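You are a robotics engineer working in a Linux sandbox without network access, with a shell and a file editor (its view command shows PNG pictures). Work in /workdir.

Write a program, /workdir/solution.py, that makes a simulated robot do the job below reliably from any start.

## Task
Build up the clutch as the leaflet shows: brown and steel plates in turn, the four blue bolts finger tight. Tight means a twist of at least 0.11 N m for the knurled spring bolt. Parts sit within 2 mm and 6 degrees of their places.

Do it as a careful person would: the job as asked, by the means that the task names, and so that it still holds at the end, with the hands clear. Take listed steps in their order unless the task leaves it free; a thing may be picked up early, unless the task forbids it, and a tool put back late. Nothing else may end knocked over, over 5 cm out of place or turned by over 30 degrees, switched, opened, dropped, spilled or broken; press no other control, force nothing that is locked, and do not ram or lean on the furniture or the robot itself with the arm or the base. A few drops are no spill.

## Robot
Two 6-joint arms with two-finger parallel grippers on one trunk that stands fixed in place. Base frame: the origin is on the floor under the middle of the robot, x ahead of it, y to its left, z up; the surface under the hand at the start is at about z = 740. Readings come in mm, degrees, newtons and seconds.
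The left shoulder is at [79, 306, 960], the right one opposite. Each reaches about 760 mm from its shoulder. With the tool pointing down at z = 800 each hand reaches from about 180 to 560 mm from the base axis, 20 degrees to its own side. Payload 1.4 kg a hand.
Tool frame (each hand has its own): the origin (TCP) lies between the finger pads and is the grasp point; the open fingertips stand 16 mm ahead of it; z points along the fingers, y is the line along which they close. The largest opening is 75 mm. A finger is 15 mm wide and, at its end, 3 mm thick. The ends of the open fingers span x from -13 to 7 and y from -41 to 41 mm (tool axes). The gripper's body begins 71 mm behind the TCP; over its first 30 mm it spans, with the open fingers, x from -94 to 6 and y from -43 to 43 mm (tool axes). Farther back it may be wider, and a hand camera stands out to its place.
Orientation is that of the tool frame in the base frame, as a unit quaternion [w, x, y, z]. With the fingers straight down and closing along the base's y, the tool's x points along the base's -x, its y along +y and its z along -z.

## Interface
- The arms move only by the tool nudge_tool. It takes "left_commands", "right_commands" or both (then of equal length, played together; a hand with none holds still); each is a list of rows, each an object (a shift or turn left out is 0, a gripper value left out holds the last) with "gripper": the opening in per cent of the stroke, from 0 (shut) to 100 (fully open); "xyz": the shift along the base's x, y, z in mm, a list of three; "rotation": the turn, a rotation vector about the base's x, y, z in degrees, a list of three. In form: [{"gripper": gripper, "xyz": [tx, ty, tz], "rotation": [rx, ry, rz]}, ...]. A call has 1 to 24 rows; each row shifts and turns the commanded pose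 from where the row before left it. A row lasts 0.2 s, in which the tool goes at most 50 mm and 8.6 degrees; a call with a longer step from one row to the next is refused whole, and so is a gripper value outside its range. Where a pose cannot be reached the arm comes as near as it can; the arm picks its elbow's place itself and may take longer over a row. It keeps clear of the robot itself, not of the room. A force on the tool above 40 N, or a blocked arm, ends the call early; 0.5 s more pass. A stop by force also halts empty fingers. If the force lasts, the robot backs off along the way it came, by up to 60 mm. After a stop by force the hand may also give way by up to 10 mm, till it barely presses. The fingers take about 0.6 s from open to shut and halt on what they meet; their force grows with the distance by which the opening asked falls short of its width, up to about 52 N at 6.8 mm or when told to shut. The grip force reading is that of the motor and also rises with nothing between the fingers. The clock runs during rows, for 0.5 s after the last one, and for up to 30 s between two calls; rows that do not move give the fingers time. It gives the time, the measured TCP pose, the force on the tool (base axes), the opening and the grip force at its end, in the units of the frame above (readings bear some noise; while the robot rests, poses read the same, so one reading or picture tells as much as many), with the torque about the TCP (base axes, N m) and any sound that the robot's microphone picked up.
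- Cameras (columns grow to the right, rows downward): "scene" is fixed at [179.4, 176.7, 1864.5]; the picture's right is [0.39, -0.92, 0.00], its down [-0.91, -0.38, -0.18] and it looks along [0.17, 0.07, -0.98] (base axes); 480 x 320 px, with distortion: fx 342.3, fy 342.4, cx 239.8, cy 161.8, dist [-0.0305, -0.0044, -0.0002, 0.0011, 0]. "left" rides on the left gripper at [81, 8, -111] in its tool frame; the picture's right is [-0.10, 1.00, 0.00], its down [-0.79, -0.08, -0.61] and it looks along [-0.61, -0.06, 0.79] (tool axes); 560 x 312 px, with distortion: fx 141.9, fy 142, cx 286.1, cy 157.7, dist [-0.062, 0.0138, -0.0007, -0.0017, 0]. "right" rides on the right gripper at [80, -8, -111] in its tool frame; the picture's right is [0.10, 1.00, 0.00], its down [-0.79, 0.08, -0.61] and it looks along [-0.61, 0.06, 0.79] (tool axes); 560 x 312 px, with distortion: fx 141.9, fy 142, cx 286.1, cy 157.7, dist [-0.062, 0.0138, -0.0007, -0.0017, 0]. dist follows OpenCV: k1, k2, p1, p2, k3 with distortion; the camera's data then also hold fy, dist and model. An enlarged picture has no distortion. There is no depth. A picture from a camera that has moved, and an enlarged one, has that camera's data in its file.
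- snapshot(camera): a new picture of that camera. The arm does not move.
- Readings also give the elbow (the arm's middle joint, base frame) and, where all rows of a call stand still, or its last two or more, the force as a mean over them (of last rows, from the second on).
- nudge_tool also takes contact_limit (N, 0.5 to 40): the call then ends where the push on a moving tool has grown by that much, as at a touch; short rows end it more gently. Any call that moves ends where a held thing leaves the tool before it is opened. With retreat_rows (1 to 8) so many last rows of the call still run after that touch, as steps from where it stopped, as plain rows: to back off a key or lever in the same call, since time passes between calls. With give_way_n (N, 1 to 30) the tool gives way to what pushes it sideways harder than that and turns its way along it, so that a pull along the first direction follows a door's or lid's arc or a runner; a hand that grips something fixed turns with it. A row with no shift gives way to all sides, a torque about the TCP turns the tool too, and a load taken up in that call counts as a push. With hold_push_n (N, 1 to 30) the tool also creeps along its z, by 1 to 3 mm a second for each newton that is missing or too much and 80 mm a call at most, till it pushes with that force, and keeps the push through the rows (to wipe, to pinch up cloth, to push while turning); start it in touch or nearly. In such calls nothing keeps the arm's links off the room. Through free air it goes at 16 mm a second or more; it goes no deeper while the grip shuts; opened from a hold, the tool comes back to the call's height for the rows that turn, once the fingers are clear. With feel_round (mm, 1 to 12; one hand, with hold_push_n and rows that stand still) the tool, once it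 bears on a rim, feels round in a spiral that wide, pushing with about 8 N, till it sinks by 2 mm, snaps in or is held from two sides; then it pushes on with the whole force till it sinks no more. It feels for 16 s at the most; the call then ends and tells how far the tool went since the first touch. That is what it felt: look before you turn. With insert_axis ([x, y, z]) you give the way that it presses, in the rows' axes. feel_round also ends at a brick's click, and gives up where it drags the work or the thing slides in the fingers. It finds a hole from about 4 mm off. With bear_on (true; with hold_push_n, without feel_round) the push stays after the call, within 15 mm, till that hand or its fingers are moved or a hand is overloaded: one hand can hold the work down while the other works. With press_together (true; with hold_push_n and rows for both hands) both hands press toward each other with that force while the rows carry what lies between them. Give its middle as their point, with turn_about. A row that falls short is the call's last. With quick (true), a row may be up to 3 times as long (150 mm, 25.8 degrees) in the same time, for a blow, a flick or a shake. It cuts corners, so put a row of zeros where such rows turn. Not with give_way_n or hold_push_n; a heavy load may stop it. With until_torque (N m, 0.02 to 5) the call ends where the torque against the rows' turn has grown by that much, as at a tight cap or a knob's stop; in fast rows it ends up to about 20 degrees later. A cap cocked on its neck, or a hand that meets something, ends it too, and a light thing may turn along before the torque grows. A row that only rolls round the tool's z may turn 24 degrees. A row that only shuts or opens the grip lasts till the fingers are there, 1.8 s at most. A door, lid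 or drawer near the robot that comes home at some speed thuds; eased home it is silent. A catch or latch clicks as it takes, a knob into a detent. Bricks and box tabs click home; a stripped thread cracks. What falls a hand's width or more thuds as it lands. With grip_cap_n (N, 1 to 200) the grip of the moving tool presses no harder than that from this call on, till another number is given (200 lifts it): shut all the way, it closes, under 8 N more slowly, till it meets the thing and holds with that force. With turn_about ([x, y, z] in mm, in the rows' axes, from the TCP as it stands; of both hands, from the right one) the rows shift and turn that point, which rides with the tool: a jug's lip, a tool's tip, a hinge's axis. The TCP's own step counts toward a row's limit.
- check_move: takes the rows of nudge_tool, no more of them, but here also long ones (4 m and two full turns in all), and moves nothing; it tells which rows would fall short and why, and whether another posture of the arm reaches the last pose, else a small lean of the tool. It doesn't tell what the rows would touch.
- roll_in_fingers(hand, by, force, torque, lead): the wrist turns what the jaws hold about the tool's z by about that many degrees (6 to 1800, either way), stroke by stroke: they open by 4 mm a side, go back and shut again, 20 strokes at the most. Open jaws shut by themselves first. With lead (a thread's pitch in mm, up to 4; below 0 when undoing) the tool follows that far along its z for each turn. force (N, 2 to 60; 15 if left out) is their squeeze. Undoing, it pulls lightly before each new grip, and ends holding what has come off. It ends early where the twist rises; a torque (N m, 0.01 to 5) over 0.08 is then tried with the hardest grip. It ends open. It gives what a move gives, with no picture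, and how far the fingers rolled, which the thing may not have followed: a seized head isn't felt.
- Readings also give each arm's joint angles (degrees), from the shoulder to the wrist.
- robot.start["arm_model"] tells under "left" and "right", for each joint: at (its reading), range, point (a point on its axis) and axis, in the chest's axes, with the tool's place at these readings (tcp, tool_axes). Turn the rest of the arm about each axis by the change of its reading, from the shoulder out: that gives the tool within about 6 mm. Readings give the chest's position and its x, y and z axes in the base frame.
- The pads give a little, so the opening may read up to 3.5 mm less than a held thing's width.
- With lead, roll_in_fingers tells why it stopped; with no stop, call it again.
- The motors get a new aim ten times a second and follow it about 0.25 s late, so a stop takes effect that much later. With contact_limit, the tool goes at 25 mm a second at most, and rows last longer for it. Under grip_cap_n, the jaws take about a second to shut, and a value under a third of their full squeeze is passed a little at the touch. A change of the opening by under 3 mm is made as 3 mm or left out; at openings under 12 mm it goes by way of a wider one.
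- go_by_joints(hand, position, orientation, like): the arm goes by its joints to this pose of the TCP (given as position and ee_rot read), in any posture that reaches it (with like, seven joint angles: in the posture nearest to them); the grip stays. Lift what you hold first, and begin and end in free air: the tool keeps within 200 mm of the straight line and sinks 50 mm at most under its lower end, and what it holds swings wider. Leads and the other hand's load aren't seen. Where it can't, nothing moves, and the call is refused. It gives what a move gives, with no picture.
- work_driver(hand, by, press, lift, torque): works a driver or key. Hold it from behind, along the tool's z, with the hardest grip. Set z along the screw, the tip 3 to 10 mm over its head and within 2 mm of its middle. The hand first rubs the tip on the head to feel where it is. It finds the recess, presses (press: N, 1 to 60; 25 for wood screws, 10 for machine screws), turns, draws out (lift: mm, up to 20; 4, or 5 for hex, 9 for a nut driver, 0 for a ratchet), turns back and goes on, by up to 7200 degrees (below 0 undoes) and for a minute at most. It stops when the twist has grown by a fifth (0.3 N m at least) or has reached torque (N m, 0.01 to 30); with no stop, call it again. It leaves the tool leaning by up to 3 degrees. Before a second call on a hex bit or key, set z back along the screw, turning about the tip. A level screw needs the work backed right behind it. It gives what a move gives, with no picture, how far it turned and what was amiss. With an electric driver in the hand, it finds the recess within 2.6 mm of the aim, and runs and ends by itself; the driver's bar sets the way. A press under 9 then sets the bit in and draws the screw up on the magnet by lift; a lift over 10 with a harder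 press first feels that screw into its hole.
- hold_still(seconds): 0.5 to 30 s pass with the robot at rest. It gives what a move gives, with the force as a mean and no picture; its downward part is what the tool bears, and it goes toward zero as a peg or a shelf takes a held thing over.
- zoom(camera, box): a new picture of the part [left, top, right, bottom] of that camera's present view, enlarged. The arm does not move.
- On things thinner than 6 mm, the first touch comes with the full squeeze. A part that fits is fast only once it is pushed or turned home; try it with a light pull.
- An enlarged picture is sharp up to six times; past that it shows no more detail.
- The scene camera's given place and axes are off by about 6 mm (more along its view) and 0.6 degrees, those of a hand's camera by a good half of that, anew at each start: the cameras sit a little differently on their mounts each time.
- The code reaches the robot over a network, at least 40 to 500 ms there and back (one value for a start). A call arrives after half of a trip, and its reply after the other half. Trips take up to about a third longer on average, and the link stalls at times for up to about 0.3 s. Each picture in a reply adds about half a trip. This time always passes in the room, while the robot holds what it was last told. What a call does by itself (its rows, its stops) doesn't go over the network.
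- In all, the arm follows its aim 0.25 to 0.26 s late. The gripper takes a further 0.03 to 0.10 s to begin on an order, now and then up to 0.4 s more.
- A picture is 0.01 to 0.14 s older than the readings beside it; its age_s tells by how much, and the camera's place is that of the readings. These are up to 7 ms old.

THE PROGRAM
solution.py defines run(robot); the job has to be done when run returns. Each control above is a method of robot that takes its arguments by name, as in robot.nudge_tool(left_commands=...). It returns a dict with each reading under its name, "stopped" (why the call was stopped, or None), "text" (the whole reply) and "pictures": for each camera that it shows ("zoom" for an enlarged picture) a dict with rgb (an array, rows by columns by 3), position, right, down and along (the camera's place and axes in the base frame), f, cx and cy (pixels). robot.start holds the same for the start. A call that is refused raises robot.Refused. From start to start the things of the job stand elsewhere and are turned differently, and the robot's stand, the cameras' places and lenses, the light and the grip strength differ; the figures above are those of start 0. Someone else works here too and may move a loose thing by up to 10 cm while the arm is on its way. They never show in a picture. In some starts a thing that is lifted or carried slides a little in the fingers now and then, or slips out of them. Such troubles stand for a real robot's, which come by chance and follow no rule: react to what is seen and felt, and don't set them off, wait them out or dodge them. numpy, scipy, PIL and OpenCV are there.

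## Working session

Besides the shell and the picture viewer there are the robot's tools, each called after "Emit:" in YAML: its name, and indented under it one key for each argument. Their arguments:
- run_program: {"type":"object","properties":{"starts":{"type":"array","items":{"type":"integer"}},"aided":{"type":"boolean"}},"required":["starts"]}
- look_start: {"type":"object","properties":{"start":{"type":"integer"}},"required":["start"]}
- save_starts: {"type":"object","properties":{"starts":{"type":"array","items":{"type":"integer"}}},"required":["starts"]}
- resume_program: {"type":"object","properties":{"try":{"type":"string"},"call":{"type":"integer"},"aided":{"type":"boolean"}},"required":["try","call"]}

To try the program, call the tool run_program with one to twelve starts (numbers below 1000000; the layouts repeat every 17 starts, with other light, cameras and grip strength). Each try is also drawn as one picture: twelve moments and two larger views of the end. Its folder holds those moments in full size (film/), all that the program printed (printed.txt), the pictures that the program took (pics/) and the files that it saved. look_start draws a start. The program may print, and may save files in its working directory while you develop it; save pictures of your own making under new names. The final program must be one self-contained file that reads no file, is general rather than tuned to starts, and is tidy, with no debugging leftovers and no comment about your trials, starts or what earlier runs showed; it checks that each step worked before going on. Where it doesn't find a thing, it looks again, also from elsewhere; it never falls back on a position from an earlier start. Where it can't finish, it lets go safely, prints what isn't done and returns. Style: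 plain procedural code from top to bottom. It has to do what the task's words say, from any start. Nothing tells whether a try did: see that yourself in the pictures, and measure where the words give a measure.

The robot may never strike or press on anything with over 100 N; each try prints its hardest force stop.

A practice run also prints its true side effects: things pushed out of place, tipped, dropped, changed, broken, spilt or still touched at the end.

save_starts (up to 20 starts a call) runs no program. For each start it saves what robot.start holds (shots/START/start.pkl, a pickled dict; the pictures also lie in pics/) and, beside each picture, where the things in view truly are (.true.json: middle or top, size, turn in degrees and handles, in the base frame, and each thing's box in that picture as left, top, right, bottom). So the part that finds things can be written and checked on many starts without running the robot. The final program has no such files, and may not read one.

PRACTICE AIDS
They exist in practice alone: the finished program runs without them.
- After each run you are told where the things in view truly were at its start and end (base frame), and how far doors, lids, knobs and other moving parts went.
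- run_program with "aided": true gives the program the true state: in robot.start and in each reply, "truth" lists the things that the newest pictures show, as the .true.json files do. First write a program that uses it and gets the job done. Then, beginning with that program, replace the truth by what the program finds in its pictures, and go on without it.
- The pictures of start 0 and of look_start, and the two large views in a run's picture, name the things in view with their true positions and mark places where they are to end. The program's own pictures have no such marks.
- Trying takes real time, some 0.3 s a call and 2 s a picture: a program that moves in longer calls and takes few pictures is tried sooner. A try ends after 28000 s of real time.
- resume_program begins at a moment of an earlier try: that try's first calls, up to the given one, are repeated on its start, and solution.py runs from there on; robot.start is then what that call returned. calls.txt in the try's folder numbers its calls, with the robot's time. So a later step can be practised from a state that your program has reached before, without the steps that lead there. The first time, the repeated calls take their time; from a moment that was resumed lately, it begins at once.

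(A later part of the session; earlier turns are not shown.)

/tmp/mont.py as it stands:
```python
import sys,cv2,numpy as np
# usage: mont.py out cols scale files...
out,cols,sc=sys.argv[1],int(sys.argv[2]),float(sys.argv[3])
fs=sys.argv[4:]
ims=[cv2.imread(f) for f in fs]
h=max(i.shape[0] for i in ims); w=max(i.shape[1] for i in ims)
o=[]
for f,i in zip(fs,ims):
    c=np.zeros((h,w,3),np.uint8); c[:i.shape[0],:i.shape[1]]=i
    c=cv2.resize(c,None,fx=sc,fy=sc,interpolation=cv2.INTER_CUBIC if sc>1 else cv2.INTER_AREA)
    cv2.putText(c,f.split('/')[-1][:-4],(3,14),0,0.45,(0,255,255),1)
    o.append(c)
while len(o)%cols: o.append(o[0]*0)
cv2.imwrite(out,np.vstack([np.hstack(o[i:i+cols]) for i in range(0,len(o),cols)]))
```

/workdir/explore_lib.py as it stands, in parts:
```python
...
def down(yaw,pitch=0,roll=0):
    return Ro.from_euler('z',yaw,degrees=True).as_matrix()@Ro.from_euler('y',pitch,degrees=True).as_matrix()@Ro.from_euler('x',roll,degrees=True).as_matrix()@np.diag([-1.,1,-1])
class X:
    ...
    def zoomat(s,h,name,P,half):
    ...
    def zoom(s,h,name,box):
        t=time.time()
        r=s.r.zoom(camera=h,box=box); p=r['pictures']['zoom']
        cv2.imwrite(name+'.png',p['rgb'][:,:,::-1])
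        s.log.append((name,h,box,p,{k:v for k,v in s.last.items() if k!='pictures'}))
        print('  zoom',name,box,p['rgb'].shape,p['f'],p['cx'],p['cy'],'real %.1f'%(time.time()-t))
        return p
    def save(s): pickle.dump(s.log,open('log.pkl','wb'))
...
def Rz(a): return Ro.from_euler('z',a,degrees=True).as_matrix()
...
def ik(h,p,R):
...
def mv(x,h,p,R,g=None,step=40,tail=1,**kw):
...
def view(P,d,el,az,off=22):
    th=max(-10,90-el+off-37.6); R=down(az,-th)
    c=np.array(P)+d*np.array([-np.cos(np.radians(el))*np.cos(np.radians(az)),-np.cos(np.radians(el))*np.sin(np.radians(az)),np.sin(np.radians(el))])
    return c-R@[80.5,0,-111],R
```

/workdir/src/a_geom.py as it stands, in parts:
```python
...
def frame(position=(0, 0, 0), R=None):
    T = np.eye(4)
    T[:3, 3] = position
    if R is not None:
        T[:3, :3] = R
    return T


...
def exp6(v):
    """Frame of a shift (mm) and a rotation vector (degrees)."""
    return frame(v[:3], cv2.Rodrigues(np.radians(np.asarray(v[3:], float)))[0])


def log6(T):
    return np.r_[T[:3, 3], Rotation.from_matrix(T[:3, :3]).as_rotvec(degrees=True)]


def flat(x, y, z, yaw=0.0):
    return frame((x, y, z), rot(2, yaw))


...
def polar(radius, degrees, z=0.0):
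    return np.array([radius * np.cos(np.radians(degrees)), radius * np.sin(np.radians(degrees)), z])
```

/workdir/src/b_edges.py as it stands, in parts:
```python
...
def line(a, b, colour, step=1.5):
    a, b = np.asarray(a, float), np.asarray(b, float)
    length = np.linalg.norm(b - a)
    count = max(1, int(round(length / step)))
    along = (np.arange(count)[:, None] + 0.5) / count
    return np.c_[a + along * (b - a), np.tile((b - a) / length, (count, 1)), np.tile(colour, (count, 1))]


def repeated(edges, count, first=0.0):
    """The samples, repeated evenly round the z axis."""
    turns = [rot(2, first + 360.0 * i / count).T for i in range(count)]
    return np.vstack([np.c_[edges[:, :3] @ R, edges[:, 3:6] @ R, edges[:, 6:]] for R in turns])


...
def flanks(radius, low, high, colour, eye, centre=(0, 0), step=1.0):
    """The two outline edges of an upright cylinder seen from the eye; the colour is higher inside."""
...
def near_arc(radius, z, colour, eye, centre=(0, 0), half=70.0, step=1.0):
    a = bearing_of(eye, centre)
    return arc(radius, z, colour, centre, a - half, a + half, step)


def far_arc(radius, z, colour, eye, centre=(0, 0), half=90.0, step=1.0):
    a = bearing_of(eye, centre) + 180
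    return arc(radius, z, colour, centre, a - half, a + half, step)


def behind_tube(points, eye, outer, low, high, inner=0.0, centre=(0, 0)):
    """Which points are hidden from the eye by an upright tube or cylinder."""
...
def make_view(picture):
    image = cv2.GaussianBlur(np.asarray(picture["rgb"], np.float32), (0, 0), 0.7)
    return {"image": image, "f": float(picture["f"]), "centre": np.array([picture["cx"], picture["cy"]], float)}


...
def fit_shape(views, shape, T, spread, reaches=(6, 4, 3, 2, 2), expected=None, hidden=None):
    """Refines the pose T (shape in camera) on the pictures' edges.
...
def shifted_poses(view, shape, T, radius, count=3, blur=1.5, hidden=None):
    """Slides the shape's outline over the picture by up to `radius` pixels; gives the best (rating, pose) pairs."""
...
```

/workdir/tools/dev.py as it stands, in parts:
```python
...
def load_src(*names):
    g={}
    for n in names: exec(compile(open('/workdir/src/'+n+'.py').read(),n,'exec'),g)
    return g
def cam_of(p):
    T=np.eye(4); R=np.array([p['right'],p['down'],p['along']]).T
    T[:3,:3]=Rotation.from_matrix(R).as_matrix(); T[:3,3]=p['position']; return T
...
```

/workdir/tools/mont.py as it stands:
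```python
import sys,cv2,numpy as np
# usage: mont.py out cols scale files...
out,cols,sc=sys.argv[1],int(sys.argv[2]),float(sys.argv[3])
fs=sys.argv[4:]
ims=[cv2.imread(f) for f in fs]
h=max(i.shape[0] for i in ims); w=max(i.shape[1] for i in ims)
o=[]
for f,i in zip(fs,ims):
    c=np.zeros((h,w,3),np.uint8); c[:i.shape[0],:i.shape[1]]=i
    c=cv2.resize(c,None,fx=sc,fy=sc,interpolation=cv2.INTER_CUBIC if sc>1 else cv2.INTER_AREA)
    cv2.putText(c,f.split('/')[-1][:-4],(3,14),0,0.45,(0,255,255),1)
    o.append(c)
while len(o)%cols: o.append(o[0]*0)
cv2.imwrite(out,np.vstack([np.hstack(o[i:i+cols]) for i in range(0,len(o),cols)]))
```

View /tmp/a.png

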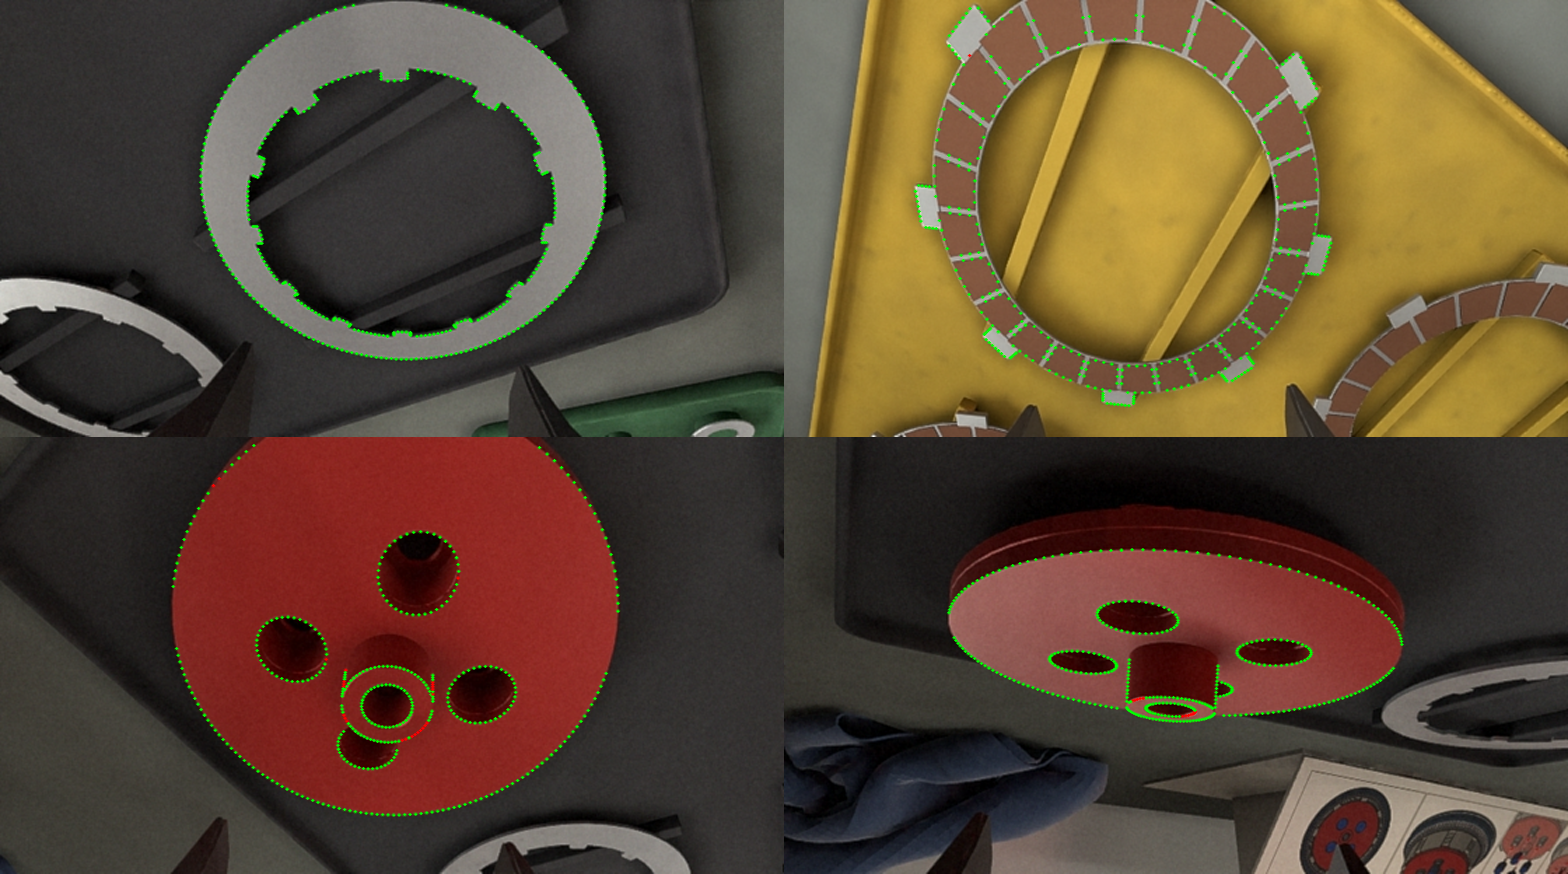

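```bash
cd /workdir
cat > src/c_arm.py <<'E'


# ---------------------------------------------------------------- the arm's kinematics

SIDE = {"left": 1.0, "right": -1.0}
TCP = np.array([44.1, 0.0, 166.5])
FOREARM = np.hypot(245.0, 60.0)


def shoulder(hand):
    return np.array([60.0, 300.0 * SIDE[hand], 960.4])


def forward(hand, q):
    s = SIDE[hand]
    R = rot(2, -s * q[0])
    p = shoulder(hand) + R @ [20.0, 0, 0]
    for angle, link in zip(q[1:4], ([0, 0, 264.0], [-60.0, 0, 245.0], [0, 0, 74.2])):
        R = R @ rot(1, angle)
        p = p + R @ link
    R = R @ rot(0, -s * (q[4] - 90)) @ rot(2, -s * q[5])
    return frame(p + R @ TCP, R)


def inverse(hand, T):
    """Joint angles for a tool pose, or None beyond the arm's length."""
    s = SIDE[hand]
    wrist = T[:3, 3] - T[:3, :3] @ TCP - shoulder(hand)
    heading = np.degrees(np.arctan2(wrist[1], wrist[0]))
    R = rot(2, -heading) @ T[:3, :3]
    pitch = np.degrees(np.arctan2(R[0, 2], R[2, 2])) % 360
    swing = np.degrees(np.arcsin(np.clip(-R[1, 2], -1, 1)))
    roll = np.degrees(np.arctan2(R[1, 0], R[1, 1]))
    x, _, z = rot(2, -heading) @ wrist - rot(1, pitch) @ [0, 0, 74.2] - [20.0, 0, 0]
    cosine = (x * x + z * z - 264.0 ** 2 - FOREARM ** 2) / (2 * 264.0 * FOREARM)
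    if abs(cosine) > 1:
        return None
    bend = np.arccos(cosine)
    upper = np.degrees(np.arctan2(x, z) - np.arctan2(FOREARM * np.sin(bend), 264.0 + FOREARM * np.cos(bend)))
    elbow = np.degrees(bend + np.arctan2(60.0, 245.0))
    return np.array([-s * heading, upper, elbow, pitch - upper - elbow, 90 - s * swing, -s * roll])
E
cat > /tmp/t6.py <<'E'
import sys; sys.path.insert(0,'/workdir/tools')
from dev import *
from scipy.optimize import least_squares
G=load_src('a_geom','b_edges','c_arm'); globals().update(G)
L={e[0]:e for e in pickle.load(open('runs/008_start0/log.pkl','rb'))}
P=pickle.load(open('/tmp/poses.pkl','rb'))
W={'Y_10':flat(314,521,754,22),'Y_11':flat(314,521,754,22),'Y_12':flat(468,520,754,22),'Y_13':flat(315,675,754,22)}
for n in P:
    if n[:2]=='B_': W[n]=flat(499,291,740,-2)
def tool(d,h): q=d[h+'_ee_rot']; return frame(d[h+'_position'],Rotation.from_quat([q[1],q[2],q[3],q[0]]).as_matrix())
st=pickle.load(open('shots/0/start.pkl','rb')); h='left'
M=inv(tool(st,h))@cam_of(st['pictures'][h])
np.set_printoptions(linewidth=200,suppress=True)
D=[]
for n in sorted(W):
    C=W[n]@inv(P[n]); Tr=cam_of(L[n][3])@inv(M); Tt=C@inv(M)
    q=inverse(h,Tr); qt=inverse(h,Tt); D.append((n,q,W[n],P[n]))
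    print(n,q.round(0),(Tt[:3,3]-Tr[:3,3]).round(1),Rotation.from_matrix(Tt[:3,:3]@Tr[:3,:3].T).as_rotvec(degrees=True).round(1),None if qt is None else (qt-q).round(1))
def sag(q):
    a=np.radians(np.cumsum(q[1:4])); t4=np.sin(a[2])*.35; t3=np.sin(a[1]-.24)+t4; return np.array([np.sin(a[0])*1.3+t3,t3,t4])
def res(x):
    o=[]
    for n,q,Wn,Pn in D:
        dq=x[:6].copy(); dq[1:4]+=x[6:9]*sag(q)
        C=forward(h,q+dq)@M@exp6(x[9:15])
        o.append(log6(inv(Wn)@C@Pn)*[1,1,1,2,2,2])
    return np.r_[np.concatenate(o),x[:9]/3,x[9:12]/2,x[12:15]/.4]
r=least_squares(res,np.zeros(15)); print(r.x.round(2)); print((r.fun[:len(D)*6].reshape(-1,6)/[1,1,1,2,2,2]).round(1))
E
python3 /tmp/t6.py
```

```text
B_01 [  3.  41.  77.  50.  83. -31.] [-1.7  5.3  4.4] [ 0.4 -4.1 -1.1] [-0.4 -4.6  7.  -6.3  0.2 -1.6]
B_01a [  3.  41.  77.  50.  83. -31.] [-1.5  5.2  4.6] [ 0.5 -4.  -1.1] [-0.4 -4.4  6.7 -6.   0.3 -1.7]
B_02 [-0. 41. 76. 50. 98. 33.] [-7.2  0.1  4.5] [-0.  -4.  -1.5] [-0.1 -5.7  8.9 -7.4 -0.4 -1.5]
B_02a [-0. 41. 76. 50. 98. 33.] [-7.2 -0.1  4.4] [ 0.  -3.8 -1.4] [ 0.  -5.6  8.7 -7.1 -0.3 -1.3]
B_03 [-7. 52. 56. 71. 90. 53.] [-8.5  1.7  1.5] [ 0.4 -4.4 -1.3] [-0.3 -7.6 12.9 -9.8 -0.2 -1.6]
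B_03a [-7. 52. 56. 71. 90. 53.] [-8.4  0.9  1.8] [ 0.5 -4.2 -1.3] [-0.2 -7.3 12.4 -9.3 -0.1 -1.5]
B_04 [  9.  54.  54.  73.  90. -50.] [0.  3.2 1.2] [-0.3 -4.2 -0.9] [-0.2 -5.7  9.8 -8.2  0.3 -1.2]
B_04a [  9.  54.  54.  73.  90. -50.] [0.2 3.1 1.3] [-0.3 -4.  -1.1] [-0.2 -5.5  9.4 -7.9  0.3 -1.3]
B_05 [  2.  22. 107.  22.  90.   1.] [-6.4  3.3  7. ] [ 0.4 -3.8 -1.4] [-0.4 -4.4  5.8 -5.2 -0.5 -1.8]
B_05a [  2.  22. 107.  22.  90.   1.] [-5.8  3.1  7.2] [ 0.4 -3.6 -1.2] [-0.4 -4.2  5.4 -4.8 -0.3 -1.6]
B_06 [ -5.  15. 119.  11.  72. -24.] [-4.4  6.8  8.4] [ 1.3 -4.1 -0.7] [-1.  -3.8  4.5 -4.3 -0.3 -1.9]
B_06a [ -5.  15. 119.  11.  72. -24.] [-4.   6.5  8.7] [ 1.3 -4.  -0.8] [-0.9 -3.7  4.2 -4.  -0.2 -2. ]
B_07 [  9.  15. 119.  10. 110.  27.] [-9.1  0.6  9. ] [-0.  -3.8 -1.3] [ 0.1 -4.9  5.9 -5.3 -0.3 -1.3]
B_07a [  9.  15. 119.  10. 110.  27.] [-8.6  0.4  9.1] [-0.2 -3.6 -1.1] [ 0.1 -4.7  5.5 -4.7 -0.3 -1. ]
B_08 [ 1. 47. 49. 79. 90.  2.] [-4.   3.7  2.5] [ 0.  -4.6 -1.2] [-0.4 -7.7 12.4 -9.4 -0.1 -1.6]
B_08a [ 1. 47. 49. 79. 90.  2.] [-5.6  3.2  1.9] [ 0.1 -4.1 -1.3] [-0.2 -7.5 12.2 -8.8  0.  -1.5]
B_09 [  2.  -0. 143. -11.  91.   2.] [-9.3  5.  10.4] [ 0.7 -3.7 -0.7] [-0.9 -4.9  4.5 -3.3 -0.7 -1.6]
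Y_10 [-39.  46.  81.  59.  90.  -4.] [-8.6 12.5 -2.1] [ 2.4 -3.4 -1.1] [-2.  -3.5  5.9 -6.5 -0.2 -3.1]
Y_11 [-41.  21. 120.  22.  97.  22.] [-9.9  6.8  3.6] [ 2.2 -2.8 -1.4] [-2.2 -3.4  4.6 -5.1 -1.4 -3.4]
Y_12 [-28.  45.  80.  39. 101.  34.] [-7.9  4.8  4.4] [ 1.7 -3.4 -1.3] [-1.1 -4.7  7.9 -7.5 -1.  -2.3]
Y_13 [-56.  42.  85.  33.  93.   9.] [-14.   10.9   3.2] [ 3.  -1.9 -0.9] [-2.3 -2.8  4.8 -5.7 -1.2 -3. ]
[-0.08 -6.62  3.93 -4.97  0.   -1.59  1.63  1.28 -1.25  4.71 -1.79 -1.37  0.17 -0.13 -0.59]
[[  0.9   0.2  -0.8  -0.6   1.1  -0.1]
 [  0.9   0.2  -1.   -0.6   0.9  -0.1]
 [  0.4   4.   -1.2  -0.2   0.8   0.2]
 [  0.6   4.1  -1.2  -0.2   0.6   0.2]
 [  2.6  -0.3   0.7  -0.4   1.1   0.1]
 [  3.    0.3   0.5  -0.5   0.8   0.1]
 [  3.4   1.6   1.3  -0.2   1.6  -0.2]
 [  3.5   1.7   1.2  -0.2   1.5  -0.1]
 [  0.6   2.6  -0.8  -0.3   0.1   0.2]
 [  0.3   2.8  -1.   -0.3  -0.1   0. ]
 [  0.2  -2.   -0.5  -0.4  -0.1  -0.4]
 [  0.1  -1.8  -0.7  -0.4  -0.2  -0.3]
 [ -0.2   5.1  -1.6  -0.2  -0.1   0.2]
 [ -0.    5.5  -1.5  -0.1  -0.3  -0.1]
 [ -0.2   1.4  -0.6  -0.4   1.7   0.1]
 [  3.2   1.6  -0.1  -0.5   1.1   0.1]
 [  3.5   0.8   0.9  -0.2  -1.1  -0.3]
 [ -1.   -9.5   5.   -0.5   0.8   0. ]
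 [ -0.3  -6.9   2.4   0.3  -0.6   0.2]
 [ -1.2  -3.8   0.2  -0.    0.7   0.1]
 [  1.6 -12.8   2.2  -0.3   0.3  -0.3]]
```

```bash
cd /workdir; sed -i "s/        print('  zoom'.*/        pass/" explore_lib.py; cat explore_lib.py > solution.py; cat >> solution.py <<'E'
def run(robot):
    x=X(robot); k=[0]
    B=np.array([590,79,790.]); h='left'
    def shot(tag):
        k[0]+=1; x.zoom(h,'H%03d_%s'%(k[0],tag),[225,95,345,175])
    R=down(-22,-32); p=np.array([600,75,845.])
    print(ik(h,p,R))
    mv(x,h,[450,250,950],R)
    mv(x,h,p,R)
    for i in range(3): shot('t')
    for e,nm in((Rz(-22)@[0,1.5,0],'y'),(Rz(-22)@[1.5,0,0],'x'),(np.array([0,0,2.]),'z')):
        for sg,n in((1,5),(-1,9),(1,4)):
            for i in range(n):
                p=p+sg*e; mv(x,h,p,R); shot(nm+'+-'[sg<0])
    for j in range(3):
        mv(x,h,p+[0,25,20],R); mv(x,h,p,R,step=10); shot('fromL')
        mv(x,h,p+[0,-25,20],R); mv(x,h,p,R,step=10); shot('fromR')
    mv(x,h,[480,370,880],down(0,-10))
    for g in (100,60,30,0):
        mv(x,h,[480,370,880],down(0,-10),g=g,tail=4); print(x.last['left_opening'],x.last['left_finger_force'])
        x.zoom(h,'FL%d'%g,[225,135,335,197])
    mv(x,h,[330,120,900],down(90,0),g=100)
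    h='right'
    for g in (100,60,30,0):
        mv(x,h,[330,-50,880],down(0,-10),g=g,tail=4); print(x.last['right_opening'],x.last['right_finger_force'])
        x.zoom(h,'FR%d'%g,[235,135,345,197])
    mv(x,h,[330,-50,880],down(0,-10),g=100)
    mv(x,'left',[330,90,930],down(0,0),g=0)
    p,R=view([330,90,935],190,5,90,12); print(p,ik(h,p,R))
    mv(x,h,p,R); x.zoomat(h,'side0',[330,90,935],30)
    mv(x,'left',[330,90,930],down(-90,0),g=30,tail=4); x.zoomat(h,'side1',[330,90,935],30); print(x.last['left_opening'])
    r=robot.zoom(camera='scene',box=[150,160,300,260]); cv2.imwrite('sc.png',r['pictures']['zoom']['rgb'][:,:,::-1])
    x.save()
E
```

```text
(no output)
```

Emit:
run_program:
  starts: [2]
  aided: true

```text
start 2: the program ran to its end; ended at 114 s after 156 calls; force stops 0; side effects: none; picture: runs/009_start2/film.png
truly, at the start (base frame, mm): clutch basket on its stand middle [590.0, 79.0, 773.0], turned -92.0 degrees; brown friction plate middle [584.0, 459.0, 752.0], turned -62.0 degrees; steel drive plate middle [577.0, -153.0, 752.0], turned -90.0 degrees; brown friction plate middle [598.0, 306.0, 752.0], turned -62.0 degrees; steel drive plate middle [423.0, -153.0, 752.0], turned -90.0 degrees; brown friction plate middle [430.0, 445.0, 752.0], turned -62.0 degrees; steel drive plate middle [423.0, -307.0, 752.0], turned -90.0 degrees; brown friction plate middle [444.0, 292.0, 752.0], turned -62.0 degrees; clutch push rod middle [359.0, 143.0, 762.0], turned -93.0 degrees; clutch pusher middle [357.0, 91.0, 754.0], turned -93.0 degrees; needle thrust bearing middle [354.0, 39.0, 752.0], turned -93.0 degrees; thrust washer middle [352.0, -13.0, 752.0], turned -93.0 degrees; red pressure plate middle [577.0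, -307.0, 761.0], turned -90.0 degrees; clutch spring middle [456.0, 158.0, 759.0], turned 66.0 degrees; clutch spring middle [458.0, 73.0, 759.0], turned 35.0 degrees; clutch spring middle [442.0, 35.0, 759.0], turned -93.0 degrees
truly, at the end (base frame, mm): clutch basket on its stand middle [590.0, 79.0, 773.0], turned -92.0 degrees; brown friction plate middle [584.0, 459.0, 752.0], turned -62.0 degrees; steel drive plate middle [577.0, -153.0, 752.0], turned -90.0 degrees; brown friction plate middle [598.0, 306.0, 752.0], turned -62.0 degrees; steel drive plate middle [423.0, -153.0, 752.0], turned -90.0 degrees; brown friction plate middle [430.0, 445.0, 752.0], turned -62.0 degrees; steel drive plate middle [423.0, -307.0, 752.0], turned -90.0 degrees; brown friction plate middle [444.0, 292.0, 752.0], turned -62.0 degrees; clutch push rod middle [359.0, 143.0, 762.0], turned -93.0 degrees; clutch pusher middle [357.0, 91.0, 754.0], turned -93.0 degrees; needle thrust bearing middle [354.0, 39.0, 752.0], turned -93.0 degrees; thrust washer middle [352.0, -13.0, 752.0], turned -93.0 degrees; red pressure plate middle [577.0, -307.0, 761.0], turned -90.0 degrees; clutch spring middle [456.0, 158.0, 759.0], turned 66.0 degrees; clutch spring middle [458.0, 73.0, 759.0], turned 35.0 degrees; clutch spring middle [442.0, 35.0, 759.0], turned -93.0 degrees
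[22.67885127 58.09231753 51.91420322 37.99528655 90.35973031  0.57570609]
75.0 0.0
45.0 0.1
23.0 0.0
0.0 46.5
75.0 0.1
45.0 0.1
23.0 0.0
0.0 46.3
[330.          37.24320633 964.34572715] [ 38.70873568   7.46400762 115.77769631  10.15942048  47.80412993
 -32.4232661 ]
22.0
```

```bash
cd /workdir; cat > src/d_shapes.py <<'E'


# ---------------------------------------------------------------- the parts' shapes (mm)

TABLE = 740.0
POSTS = [polar(27.0, a)[:2] for a in (45, 135, 225, 315)]
POST_TOP, HUB_TOP, RIM_TOP, NUT_TOP = 66.0, 50.1, 54.0, 36.0

BASKET_RIM = repeated(np.vstack([arc(63.2, RIM_TOP, -LIGHT, start=10.5, end=34.5),
                                 arc(65.53, RIM_TOP, LIGHT, start=10.5, end=34.5),
                                 line(polar(63.4, 9.3, RIM_TOP), polar(65.3, 9.3, RIM_TOP), LIGHT, 0.6)[:0]]), 8)
BASKET_HUB = np.vstack([arc(40.0, HUB_TOP, -LIGHT), repeated(arc(43.65, HUB_TOP, LIGHT, start=11, end=19), 12)])
BASKET_NUT = np.vstack([arc(4.45, NUT_TOP, -LIGHT, step=0.8),
                        repeated(line([10.83, -4.5, NUT_TOP], [10.83, 4.5, NUT_TOP], ANY), 6, 30)])


def post_top(eye, centre, low=54.0):
    return np.vstack([far_arc(3.02, 65.52, -LIGHT, eye, centre, step=0.8), near_arc(3.17, POST_TOP, -LIGHT, eye, centre, 40, 0.8),
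                      far_arc(4.8, POST_TOP, LIGHT, eye, centre, 40, 0.8), near_arc(5.03, 65.6, LIGHT, eye, centre, 90),
                      flanks(5.03, low, 65.0, ANY, eye, centre)])


def basket_shape(eye):
    edges = np.vstack([BASKET_RIM, BASKET_HUB, BASKET_NUT])
    covered = behind_tube(edges[:, :3], eye, 43.5, 20, HUB_TOP, 39.5) & (edges[:, 2] < 49)
    for centre in POSTS:
        covered |= behind_tube(edges[:, :3], eye, 5.5, 20, POST_TOP, centre=centre)
    return np.vstack([edges[~covered]] + [post_top(eye, centre) for centre in POSTS])
E
cat >> tools/dev.py <<'E'
def tool(d,h):
    q=d[h+'_ee_rot']; T=np.eye(4); T[:3,3]=d[h+'_position']; T[:3,:3]=Rotation.from_quat([q[1],q[2],q[3],q[0]]).as_matrix(); return T
np.set_printoptions(linewidth=200,suppress=True)
E
cat > /tmp/t7.py <<'E'
import sys,time; sys.path.insert(0,'/workdir/tools')
from dev import *
G=load_src('a_geom','b_edges','c_arm','d_shapes'); globals().update(G)
LL=pickle.load(open('runs/009_start2/log.pkl','rb'))
st=pickle.load(open('shots/2/start.pkl','rb')); h='left'
M=inv(tool(st,h))@cam_of(st['pictures'][h]); W=flat(590,79,740,-2); A=flat(0,0,0,-22)
T=None;first=None
for e in LL:
    if e[0][0]!='H': continue
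    v=make_view(e[3]); C=cam_of(e[3]); t=time.time()
    T0=inv(C)@W if T is None else inv(C)@Cp@T
    c=shifted_poses(v,basket_shape,T0,90 if T is None else 40,3,2.0)
    f=max([fit_shape([v],basket_shape,a,(15,15,15,4,4,4),(9,6,4,3,2,2)) for s,a in c],key=lambda f:f[1])
    T=f[0];Cp=C; Tt=W@inv(T)@inv(M); Tr=C@inv(M)
    if first is None: first=(Tt,Tr); print(log6(inv(Tr)@Tt).round(1))
    d=lambda X,X0:np.r_[A[:3,:3].T@(X[:3,3]-X0[:3,3]),A[:3,:3].T@Rotation.from_matrix(X[:3,:3]@X0[:3,:3].T).as_rotvec(degrees=True)]
    a,b=d(Tr,first[1]),d(Tt,first[0])
    print(e[0][2:],'%.2f'%f[1],'read',a[:3].round(1),'true-read',(b-a)[:3].round(1),(b-a)[3:].round(1))
E
python3 /tmp/t7.py; cd runs/009_start2; python3 ../../tools/mont.py /tmp/a.png 3 1 FL100.png FL60.png FL30.png FL0.png FR100.png FR30.png side0.png side1.png sc.png
```

```text
[ 3.2  1.2  3.7  0.2  1.6 -0.3]
01_t 0.93 read [0. 0. 0.] true-read [0. 0. 0.] [0. 0. 0.]
02_t 0.94 read [-0.4 -0.  -0.1] true-read [-0.2  0.1 -0.1] [0. 0. 0.]
03_t 0.94 read [-0.3  0.3 -0.2] true-read [-0.4 -0.2 -0.1] [0. 0. 0.]
04_y+ 0.94 read [-0.2  2.  -0.2] true-read [-0.  -1.8 -0.1] [ 0.   0.  -0.1]
05_y+ 0.95 read [-0.1  3.5 -0.1] true-read [-0.2 -2.4 -0.3] [ 0.   0.  -0.1]
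06_y+ 0.94 read [ 0.3  5.6 -0.4] true-read [-0.2 -2.1 -0. ] [ 0.   0.  -0.1]
07_y+ 0.93 read [ 0.8  7.2 -0.4] true-read [-0.2 -2.3 -0.1] [ 0.   0.  -0.1]
08_y+ 0.93 read [ 0.7  9.  -0.1] true-read [-0.2 -2.1 -0.4] [ 0.  0. -0.]
09_y- 0.93 read [ 0.7  8.7 -0.3] true-read [-0.2 -1.6 -0.3] [ 0.  0. -0.]
10_y- 0.92 read [ 0.1  6.7 -0.6] true-read [-0.1  0.4 -0.4] [0.  0.1 0.2]
11_y- 0.93 read [ 0.2  4.9 -0.6] true-read [-0.2  1.4 -0.5] [0.  0.1 0.2]
12_y- 0.93 read [ 0.2  4.3 -0.6] true-read [-0.2  1.4 -0.5] [0.  0.1 0.2]
13_y- 0.94 read [ 0.1  1.9 -0.9] true-read [-0.   1.3 -0.1] [0.  0.  0.2]
14_y- 0.94 read [ 0.3  1.1 -0.6] true-read [-0.2  1.2 -0.5] [0.  0.1 0.2]
15_y- 0.92 read [ 0.2 -1.1 -0.9] true-read [-0.1  1.5 -0.3] [0.  0.  0.2]
16_y- 0.93 read [ 0.3 -1.7 -1. ] true-read [-0.3  1.3 -0.3] [0.  0.  0.2]
17_y- 0.93 read [ 0.2 -3.5 -0.8] true-read [-0.2  1.4 -0.5] [0.  0.1 0.2]
18_y+ 0.93 read [-0.5 -2.5 -1.5] true-read [-0.2  0.3 -0.7] [0.  0.1 0.1]
19_y+ 0.93 read [-0.4 -0.8 -1.5] true-read [-0.3 -1.3 -0.8] [ 0.   0.1 -0. ]
20_y+ 0.92 read [-0.5  0.1 -1.5] true-read [-0.2 -2.1 -0.8] [ 0.1  0.1 -0.1]
21_y+ 0.94 read [ 0.6  2.  -0.1] true-read [ 0.  -2.1 -0.3] [ 0.   0.1 -0.1]
22_x+ 0.94 read [3.1 2.1 0.2] true-read [-0.4 -2.1 -0.3] [ 0.1  0.1 -0.1]
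23_x+ 0.94 read [3.7 1.7 0. ] true-read [ 0.1 -1.6 -0.1] [ 0.1  0.1 -0.1]
24_x+ 0.95 read [4.9 1.7 0.1] true-read [-0.  -1.6 -0.2] [ 0.1  0.1 -0.1]
25_x+ 0.96 read [7.3 1.8 0.5] true-read [-0.1 -1.7 -0.2] [ 0.1  0.1 -0.1]
26_x+ 0.95 read [ 8.3  1.9 -0. ] true-read [ 0.1 -1.8 -0.3] [ 0.1  0.  -0.1]
27_x- 0.94 read [ 3.3  2.3 -6.1] true-read [-0.6 -2.  -2. ] [ 0.1  0.2 -0.1]
28_x- 0.93 read [ 0.4  2.2 -7.6] true-read [-0.8 -1.8 -1.9] [ 0.1  0.3 -0. ]
29_x- 0.93 read [-0.8  2.  -7. ] true-read [-0.7 -1.6 -1.9] [ 0.   0.3 -0. ]
30_x- 0.92 read [-3.1  2.2 -8. ] true-read [-0.9 -1.7 -1.8] [ 0.   0.2 -0.1]
31_x- 0.92 read [-4.   2.2 -7.4] true-read [-0.9 -1.7 -1.7] [ 0.   0.2 -0. ]
32_x- 0.93 read [-5.3  2.1 -7.3] true-read [-0.9 -1.5 -1.8] [ 0.   0.2 -0. ]
33_x- 0.92 read [-7.9  2.5 -8. ] true-read [-0.6 -1.9 -1.7] [ 0.   0.2 -0. ]
34_x- 0.90 read [-9.   2.3 -7.3] true-read [-0.7 -1.6 -1.8] [ 0.   0.3 -0. ]
35_x- 0.92 read [-9.8  2.3 -6.8] true-read [-0.8 -1.5 -1.5] [ 0.   0.2 -0. ]
36_x+ 0.93 read [-8.9  2.5 -5.9] true-read [-0.5 -1.7 -1. ] [ 0.   0.2 -0. ]
37_x+ 0.92 read [-3.8  2.8  0. ] true-read [-0.4 -2.  -0.2] [ 0.1  0.1 -0.1]
38_x+ 0.93 read [-0.5  2.3  0.1] true-read [-0.  -1.5  0.1] [ 0.1  0.  -0. ]
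39_x+ 0.94 read [0.5 2.3 0.3] true-read [-0.3 -1.4 -0.3] [ 0.1  0.  -0. ]
40_z+ 0.93 read [0.2 2.7 0.7] true-read [-0.5 -1.7 -0.4] [ 0.   0.1 -0.1]
41_z+ 0.93 read [1.  2.1 3.7] true-read [-0.1 -1.1 -0.2] [ 0.1  0.1 -0.1]
42_z+ 0.95 read [0.8 3.  4.5] true-read [-0.4 -1.9 -0.4] [ 0.1  0.1 -0.1]
43_z+ 0.93 read [0.4 2.5 5.7] true-read [-0.3 -1.4 -0.7] [ 0.   0.1 -0. ]
44_z+ 0.93 read [-0.4  2.5  6.3] true-read [-0.3 -1.4 -1. ] [ 0.1  0.2 -0. ]
45_z- 0.93 read [-0.3  2.6  6.2] true-read [-0.2 -1.4 -0.5] [ 0.   0.1 -0.1]
46_z- 0.93 read [-0.6  2.7  5.7] true-read [-0.1 -1.6 -0.2] [ 0.   0.1 -0.1]
47_z- 0.93 read [-0.9  2.8  3.9] true-read [-0.1 -1.6  0. ] [ 0.   0.1 -0.1]
48_z- 0.92 read [-3.   2.8  0.9] true-read [-0.4 -1.6 -0.4] [ 0.1  0.1 -0. ]
49_z- 0.92 read [-3.   2.5 -1.4] true-read [-0.2 -1.2 -0. ] [0.  0.1 0. ]
50_z- 0.94 read [-3.8  2.3 -4.7] true-read [-0.3 -1.  -0.7] [0.  0.1 0. ]
51_z- 0.92 read [-3.3  2.1 -5.9] true-read [-0.6 -0.8 -0.2] [0.  0.1 0.1]
52_z- 0.92 read [-3.4  2.  -6.9] true-read [-0.2 -0.7  0. ] [0.1 0.1 0.1]
53_z- 0.93 read [-3.1  2.  -7.5] true-read [-0.2 -0.7  0.2] [0.  0.1 0.1]
54_z+ 0.92 read [-2.8  2.  -7.4] true-read [-0.3 -0.6 -0.1] [0.  0.1 0.1]
55_z+ 0.94 read [-1.2  2.3 -5.1] true-read [-0.1 -1.  -0.3] [0.1 0.1 0. ]
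56_z+ 0.93 read [ 0.1  1.9 -3.6] true-read [-0.3 -0.5 -0.4] [0.1 0.1 0.1]
57_z+ 0.93 read [ 0.2  2.  -2.2] true-read [-0.3 -0.7 -0.8] [0.1 0.1 0.1]
58_fromL 0.92 read [-2.8  3.5 -1.4] true-read [-0.4  1.1  0. ] [0.  0.1 0.2]
59_fromR 0.92 read [-4.9  3.3 -7.6] true-read [-0.6 -1.5 -1.8] [0.1 0.2 0. ]
60_fromL 0.93 read [-4.5  2.2 -1.7] true-read [-0.4  1.1 -0.1] [-0.   0.1  0.2]
61_fromR 0.92 read [-3.8  3.8 -7.5] true-read [-0.9 -1.8 -1.9] [0.1 0.3 0. ]
62_fromL 0.93 read [-4.6  3.7 -1.4] true-read [-0.2  1.1 -0. ] [-0.   0.1  0.2]
63_fromR 0.91 read [-5.   2.5 -6.7] true-read [-0.8 -1.5 -1.9] [0.1 0.2 0. ]
```

View /tmp/a.png

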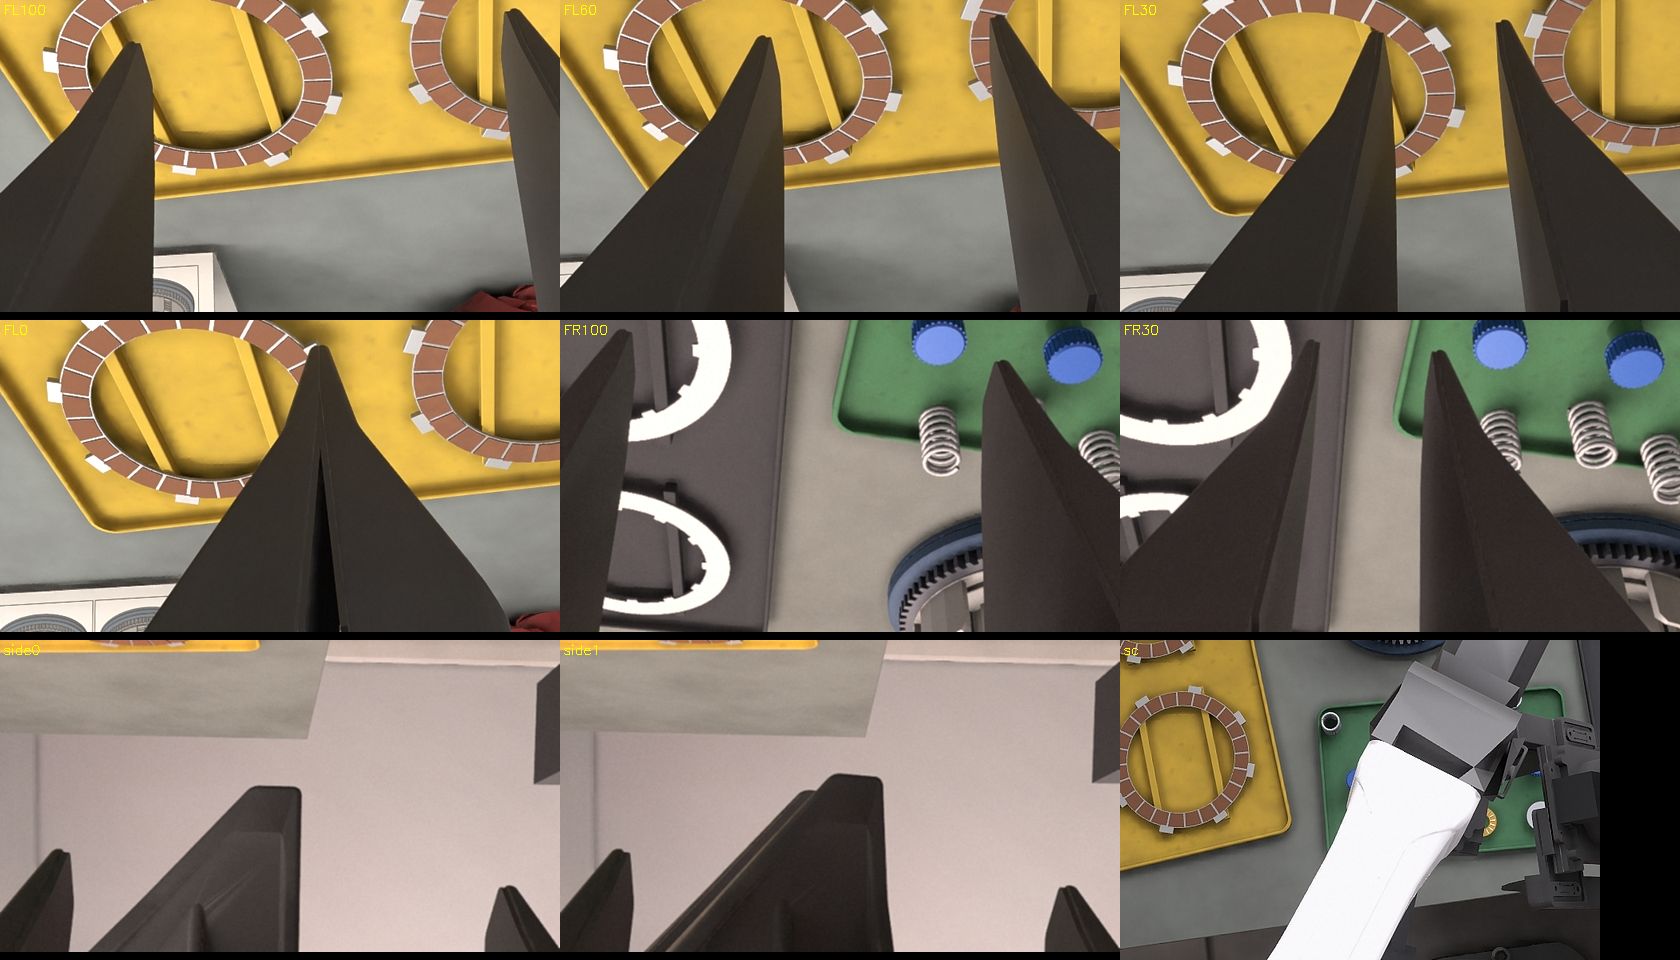

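```bash
cd /workdir; cat > /tmp/t8.py <<'E'
import sys,time; sys.path.insert(0,'/workdir/tools')
from dev import *
G=load_src('a_geom','b_edges','c_arm','d_shapes'); globals().update(G)
LL=[e for e in pickle.load(open('runs/009_start2/log.pkl','rb')) if e[0][0]=='H']
R=rot(2,-22)@rot(1,-32)@np.diag([-1.,1,-1]); p=np.array([600,75,845.]); C=[p]*3
for e,nm in((rot(2,-22)@[0,1.5,0],'y'),(rot(2,-22)@[1.5,0,0],'x'),(np.array([0,0,2.]),'z')):
    for sg,n in((1,5),(-1,9),(1,4)):
        for i in range(n): p=p+sg*e; C.append(p)
C+=[p]*6; qp=None
for e,p in zip(LL,C):
    qc=inverse('left',frame(p,R)); q=inverse('left',tool(e[4],'left'))
    if qp is not None and e[0][2:4]>'06' : print(e[0][2:],'dcmd',(qc-qp)[:4].round(2),'err',(q-qc).round(2),e[4]['left_wrist_force'])
    qp=qc
E
python3 /tmp/t8.py | sed 's/  */ /g'
```

```text
07_y+ dcmd [-0.16 -0. 0. -0. ] err [ 0.25 -0.33 0.2 -0.54 0.1 0.23] [-9.0, 3.6, -0.7]
08_y+ dcmd [-0.16 0. -0. 0. ] err [ 0.21 -0.32 0.15 -0.49 0.22 0.28] [0.4, -0.6, 0.7]
09_y- dcmd [ 0.16 -0. 0. -0. ] err [ 0.08 -0.31 0.19 -0.53 0.15 0.16] [-6.4, 3.5, 0.2]
10_y- dcmd [ 0.16 0. -0. 0. ] err [ 0.14 -0.43 0.34 -0.45 0.13 0.11] [0.9, 0.8, 0.9]
11_y- dcmd [ 0.16 0. -0.01 0. ] err [ 0.12 -0.3 0.2 -0.44 -0.05 -0.09] [-7.1, 2.4, -0.9]
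12_y- dcmd [ 0.16 0. -0.01 0. ] err [ 0.03 -0.32 0.22 -0.44 -0.1 -0.16] [-4.4, 2.2, -0.5]
13_y- dcmd [ 0.16 0.01 -0.01 0.01] err [ 0.14 -0.32 0.28 -0.5 -0.07 -0.18] [-4.8, 1.9, 0.0]
14_y- dcmd [ 0.16 0.01 -0.01 0.01] err [ 0.03 -0.31 0.23 -0.47 -0.27 -0.35] [-3.3, 2.5, -0.2]
15_y- dcmd [ 0.16 0.01 -0.02 0.01] err [ 0.07 -0.3 0.22 -0.48 -0.24 -0.31] [-6.9, 3.0, -0.5]
16_y- dcmd [ 0.16 0.01 -0.02 0.01] err [ 0.03 -0.33 0.3 -0.53 -0.26 -0.35] [-1.4, 0.8, 0.8]
17_y- dcmd [ 0.16 0.01 -0.02 0.01] err [ 0.03 -0.38 0.42 -0.6 -0.26 -0.35] [-5.9, 4.1, -0.2]
18_y+ dcmd [-0.16 -0.01 0.02 -0.01] err [ 0.14 -0.35 0.37 -0.45 -0.09 -0.18] [3.6, -0.8, -0.1]
19_y+ dcmd [-0.16 -0.01 0.02 -0.01] err [ 0.09 -0.35 0.46 -0.54 -0.12 -0.22] [-2.4, 0.7, 0.6]
20_y+ dcmd [-0.16 -0.01 0.02 -0.01] err [ 0.15 -0.31 0.33 -0.46 -0.05 -0.06] [-2.4, 0.6, -0.3]
21_y+ dcmd [-0.16 -0.01 0.01 -0.01] err [ 0.12 -0.23 -0.1 -0.34 0.04 0.12] [-3.4, 1.5, 0.9]
22_x+ dcmd [-0. 0.53 -1. 0.47] err [ 0.14 -0.24 -0.04 -0.5 0.07 0.13] [-8.9, 3.2, -0.3]
23_x+ dcmd [-0. 0.54 -1.03 0.49] err [ 0.17 -0.26 0.01 -0.41 0.06 0.16] [-8.3, 4.0, -0.7]
24_x+ dcmd [-0. 0.56 -1.06 0.5 ] err [ 0.16 -0.36 0.13 -0.44 0.06 0.15] [-7.9, 4.1, -0.3]
25_x+ dcmd [-0. 0.57 -1.09 0.52] err [ 0.16 -0.2 -0.16 -0.42 0.08 0.14] [-9.7, 3.7, -0.6]
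26_x+ dcmd [-0. 0.59 -1.13 0.54] err [ 0.12 -0.23 -0.02 -0.42 0.04 0.12] [-7.9, 3.3, -0.7]
27_x- dcmd [ 0. -0.59 1.13 -0.54] err [ 0.11 0.32 -0.12 0.36 0.01 0.07] [7.7, -3.9, -1.8]
28_x- dcmd [ 0. -0.57 1.09 -0.52] err [ 0.12 0.41 -0.13 0.65 0.06 0.09] [8.6, -4.0, -0.1]
29_x- dcmd [ 0. -0.56 1.06 -0.5 ] err [ 0.14 0.54 -0.49 0.88 0.07 0.11] [9.1, -4.8, -1.3]
30_x- dcmd [ 0. -0.54 1.03 -0.49] err [0.11 0.36 0.02 0.65 0.03 0.09] [8.7, -2.8, -0.7]
31_x- dcmd [ 0. -0.53 1. -0.47] err [0.14 0.3 0.03 0.59 0.07 0.11] [9.7, -3.8, -0.5]
32_x- dcmd [ 0. -0.52 0.98 -0.46] err [ 0.14 0.41 -0.14 0.66 0.07 0.11] [8.9, -4.1, -0.7]
33_x- dcmd [ 0. -0.51 0.96 -0.45] err [0.09 0.32 0.08 0.64 0.02 0.07] [8.5, -4.4, 0.1]
34_x- dcmd [ 0. -0.5 0.94 -0.44] err [ 0.13 0.36 -0.1 0.78 0.05 0.11] [9.1, -3.5, -0.7]
35_x- dcmd [ 0. -0.49 0.91 -0.43] err [ 0.14 0.43 -0.36 0.86 0.07 0.11] [8.0, -4.1, -1.7]
36_x+ dcmd [-0. 0.49 -0.91 0.43] err [ 0.12 -0.09 0.5 0.28 0.1 0.06] [-2.2, 0.4, 0.0]
37_x+ dcmd [-0. 0.5 -0.94 0.44] err [ 0.08 -0.42 0.12 0.01 0.06 0.09] [-8.0, 3.2, 0.5]
38_x+ dcmd [-0. 0.51 -0.96 0.45] err [ 0.09 -0.2 -0.17 -0.29 0.02 0.09] [-8.7, 2.9, -1.1]
39_x+ dcmd [-0. 0.52 -0.98 0.46] err [ 0.11 -0.43 0.28 -0.52 0.03 0.11] [-8.3, 3.8, 0.1]
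40_z+ dcmd [ 0. -0.07 -0.32 0.39] err [ 0.08 -0.4 0.45 -0.59 0.1 0.06] [-7.0, 2.0, -1.5]
41_z+ dcmd [ 0. -0.07 -0.32 0.39] err [ 0.09 -0.21 -0.03 -0.42 0.02 0.09] [-1.7, 1.0, 0.8]
42_z+ dcmd [ 0. -0.07 -0.33 0.4 ] err [ 0.03 -0.18 0.11 -0.49 -0.03 0.05] [-8.1, 1.6, 0.3]
43_z+ dcmd [ 0. -0.06 -0.34 0.4 ] err [ 0.09 -0.21 0.36 -0.69 0.11 0.07] [-6.5, 1.8, -1.7]
44_z+ dcmd [ 0. -0.06 -0.35 0.41] err [ 0.09 -0.12 0.43 -0.6 0.07 0.1 ] [-4.8, 1.8, -1.4]
45_z- dcmd [ 0. 0.06 0.35 -0.41] err [ 0.08 -0.14 0.01 -0.16 0.06 0.1 ] [-3.9, 1.8, -0.5]
46_z- dcmd [ 0. 0.06 0.34 -0.4 ] err [ 0.08 -0.27 -0.07 0.05 0.06 0.1 ] [0.5, -0.7, 0.7]
47_z- dcmd [ 0. 0.07 0.33 -0.4 ] err [ 0.07 -0.02 -0.69 0.63 0.01 0.1 ] [-2.5, 0.5, 0.7]
48_z- dcmd [ 0. 0.07 0.32 -0.39] err [ 0.08 -0.07 -0.46 0.98 0.02 0.04] [1.7, -0.5, 2.1]
49_z- dcmd [ 0. 0.07 0.32 -0.39] err [ 0.1 -0.09 -0.41 0.95 0.03 0.06] [1.4, -0.6, 2.1]
50_z- dcmd [ 0. 0.08 0.31 -0.39] err [ 0.13 -0.22 0.13 0.65 0.02 0.09] [2.2, -1.7, 1.3]
51_z- dcmd [ 0. 0.08 0.3 -0.38] err [ 0.14 -0.36 0.18 0.62 0.05 0.1 ] [1.0, -0.8, 0.4]
52_z- dcmd [ 0. 0.09 0.29 -0.38] err [ 0.15 -0.36 0.05 0.62 0.07 0.07] [1.2, -0.3, 2.2]
53_z- dcmd [ 0. 0.09 0.29 -0.38] err [ 0.15 -0.43 -0.16 0.9 0.07 0.07] [-1.8, 0.6, 1.7]
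54_z+ dcmd [ 0. -0.09 -0.29 0.38] err [ 0.12 -0.44 0.33 0.28 -0.03 0.07] [-8.3, 2.2, -0.9]
55_z+ dcmd [ 0. -0.09 -0.29 0.38] err [ 0.11 -0.21 -0.05 0.19 0.03 0.13] [0.5, -0.2, 1.6]
56_z+ dcmd [ 0. -0.08 -0.3 0.38] err [ 0.16 -0.29 0.26 -0.37 0.13 0.15] [-6.1, 3.4, -0.5]
57_z+ dcmd [ 0. -0.08 -0.31 0.39] err [ 0.16 -0.25 0.42 -0.71 0.15 0.13] [-2.9, 1.7, -0.9]
58_fromL dcmd [0. 0. 0. 0.] err [-0.08 -0.43 0.24 0.34 -0.37 -0.52] [-8.3, 3.5, -0.5]
59_fromR dcmd [0. 0. 0. 0.] err [0.16 0.19 0.24 0.6 0.64 0.46] [8.1, -4.0, 0.0]
60_fromL dcmd [0. 0. 0. 0.] err [ 0.05 -0.46 0.29 0.7 -0.28 -0.51] [-8.4, 3.3, -0.2]
61_fromR dcmd [0. 0. 0. 0.] err [ 0.13 0.51 -0.32 0.84 0.6 0.33] [10.2, -5.0, -0.7]
62_fromL dcmd [0. 0. 0. 0.] err [-0.1 -0.61 0.58 0.45 -0.31 -0.54] [-5.0, 1.9, 0.5]
63_fromR dcmd [0. 0. 0. 0.] err [0.23 0.15 0.17 0.72 0.68 0.52] [8.4, -4.6, -1.4]
```

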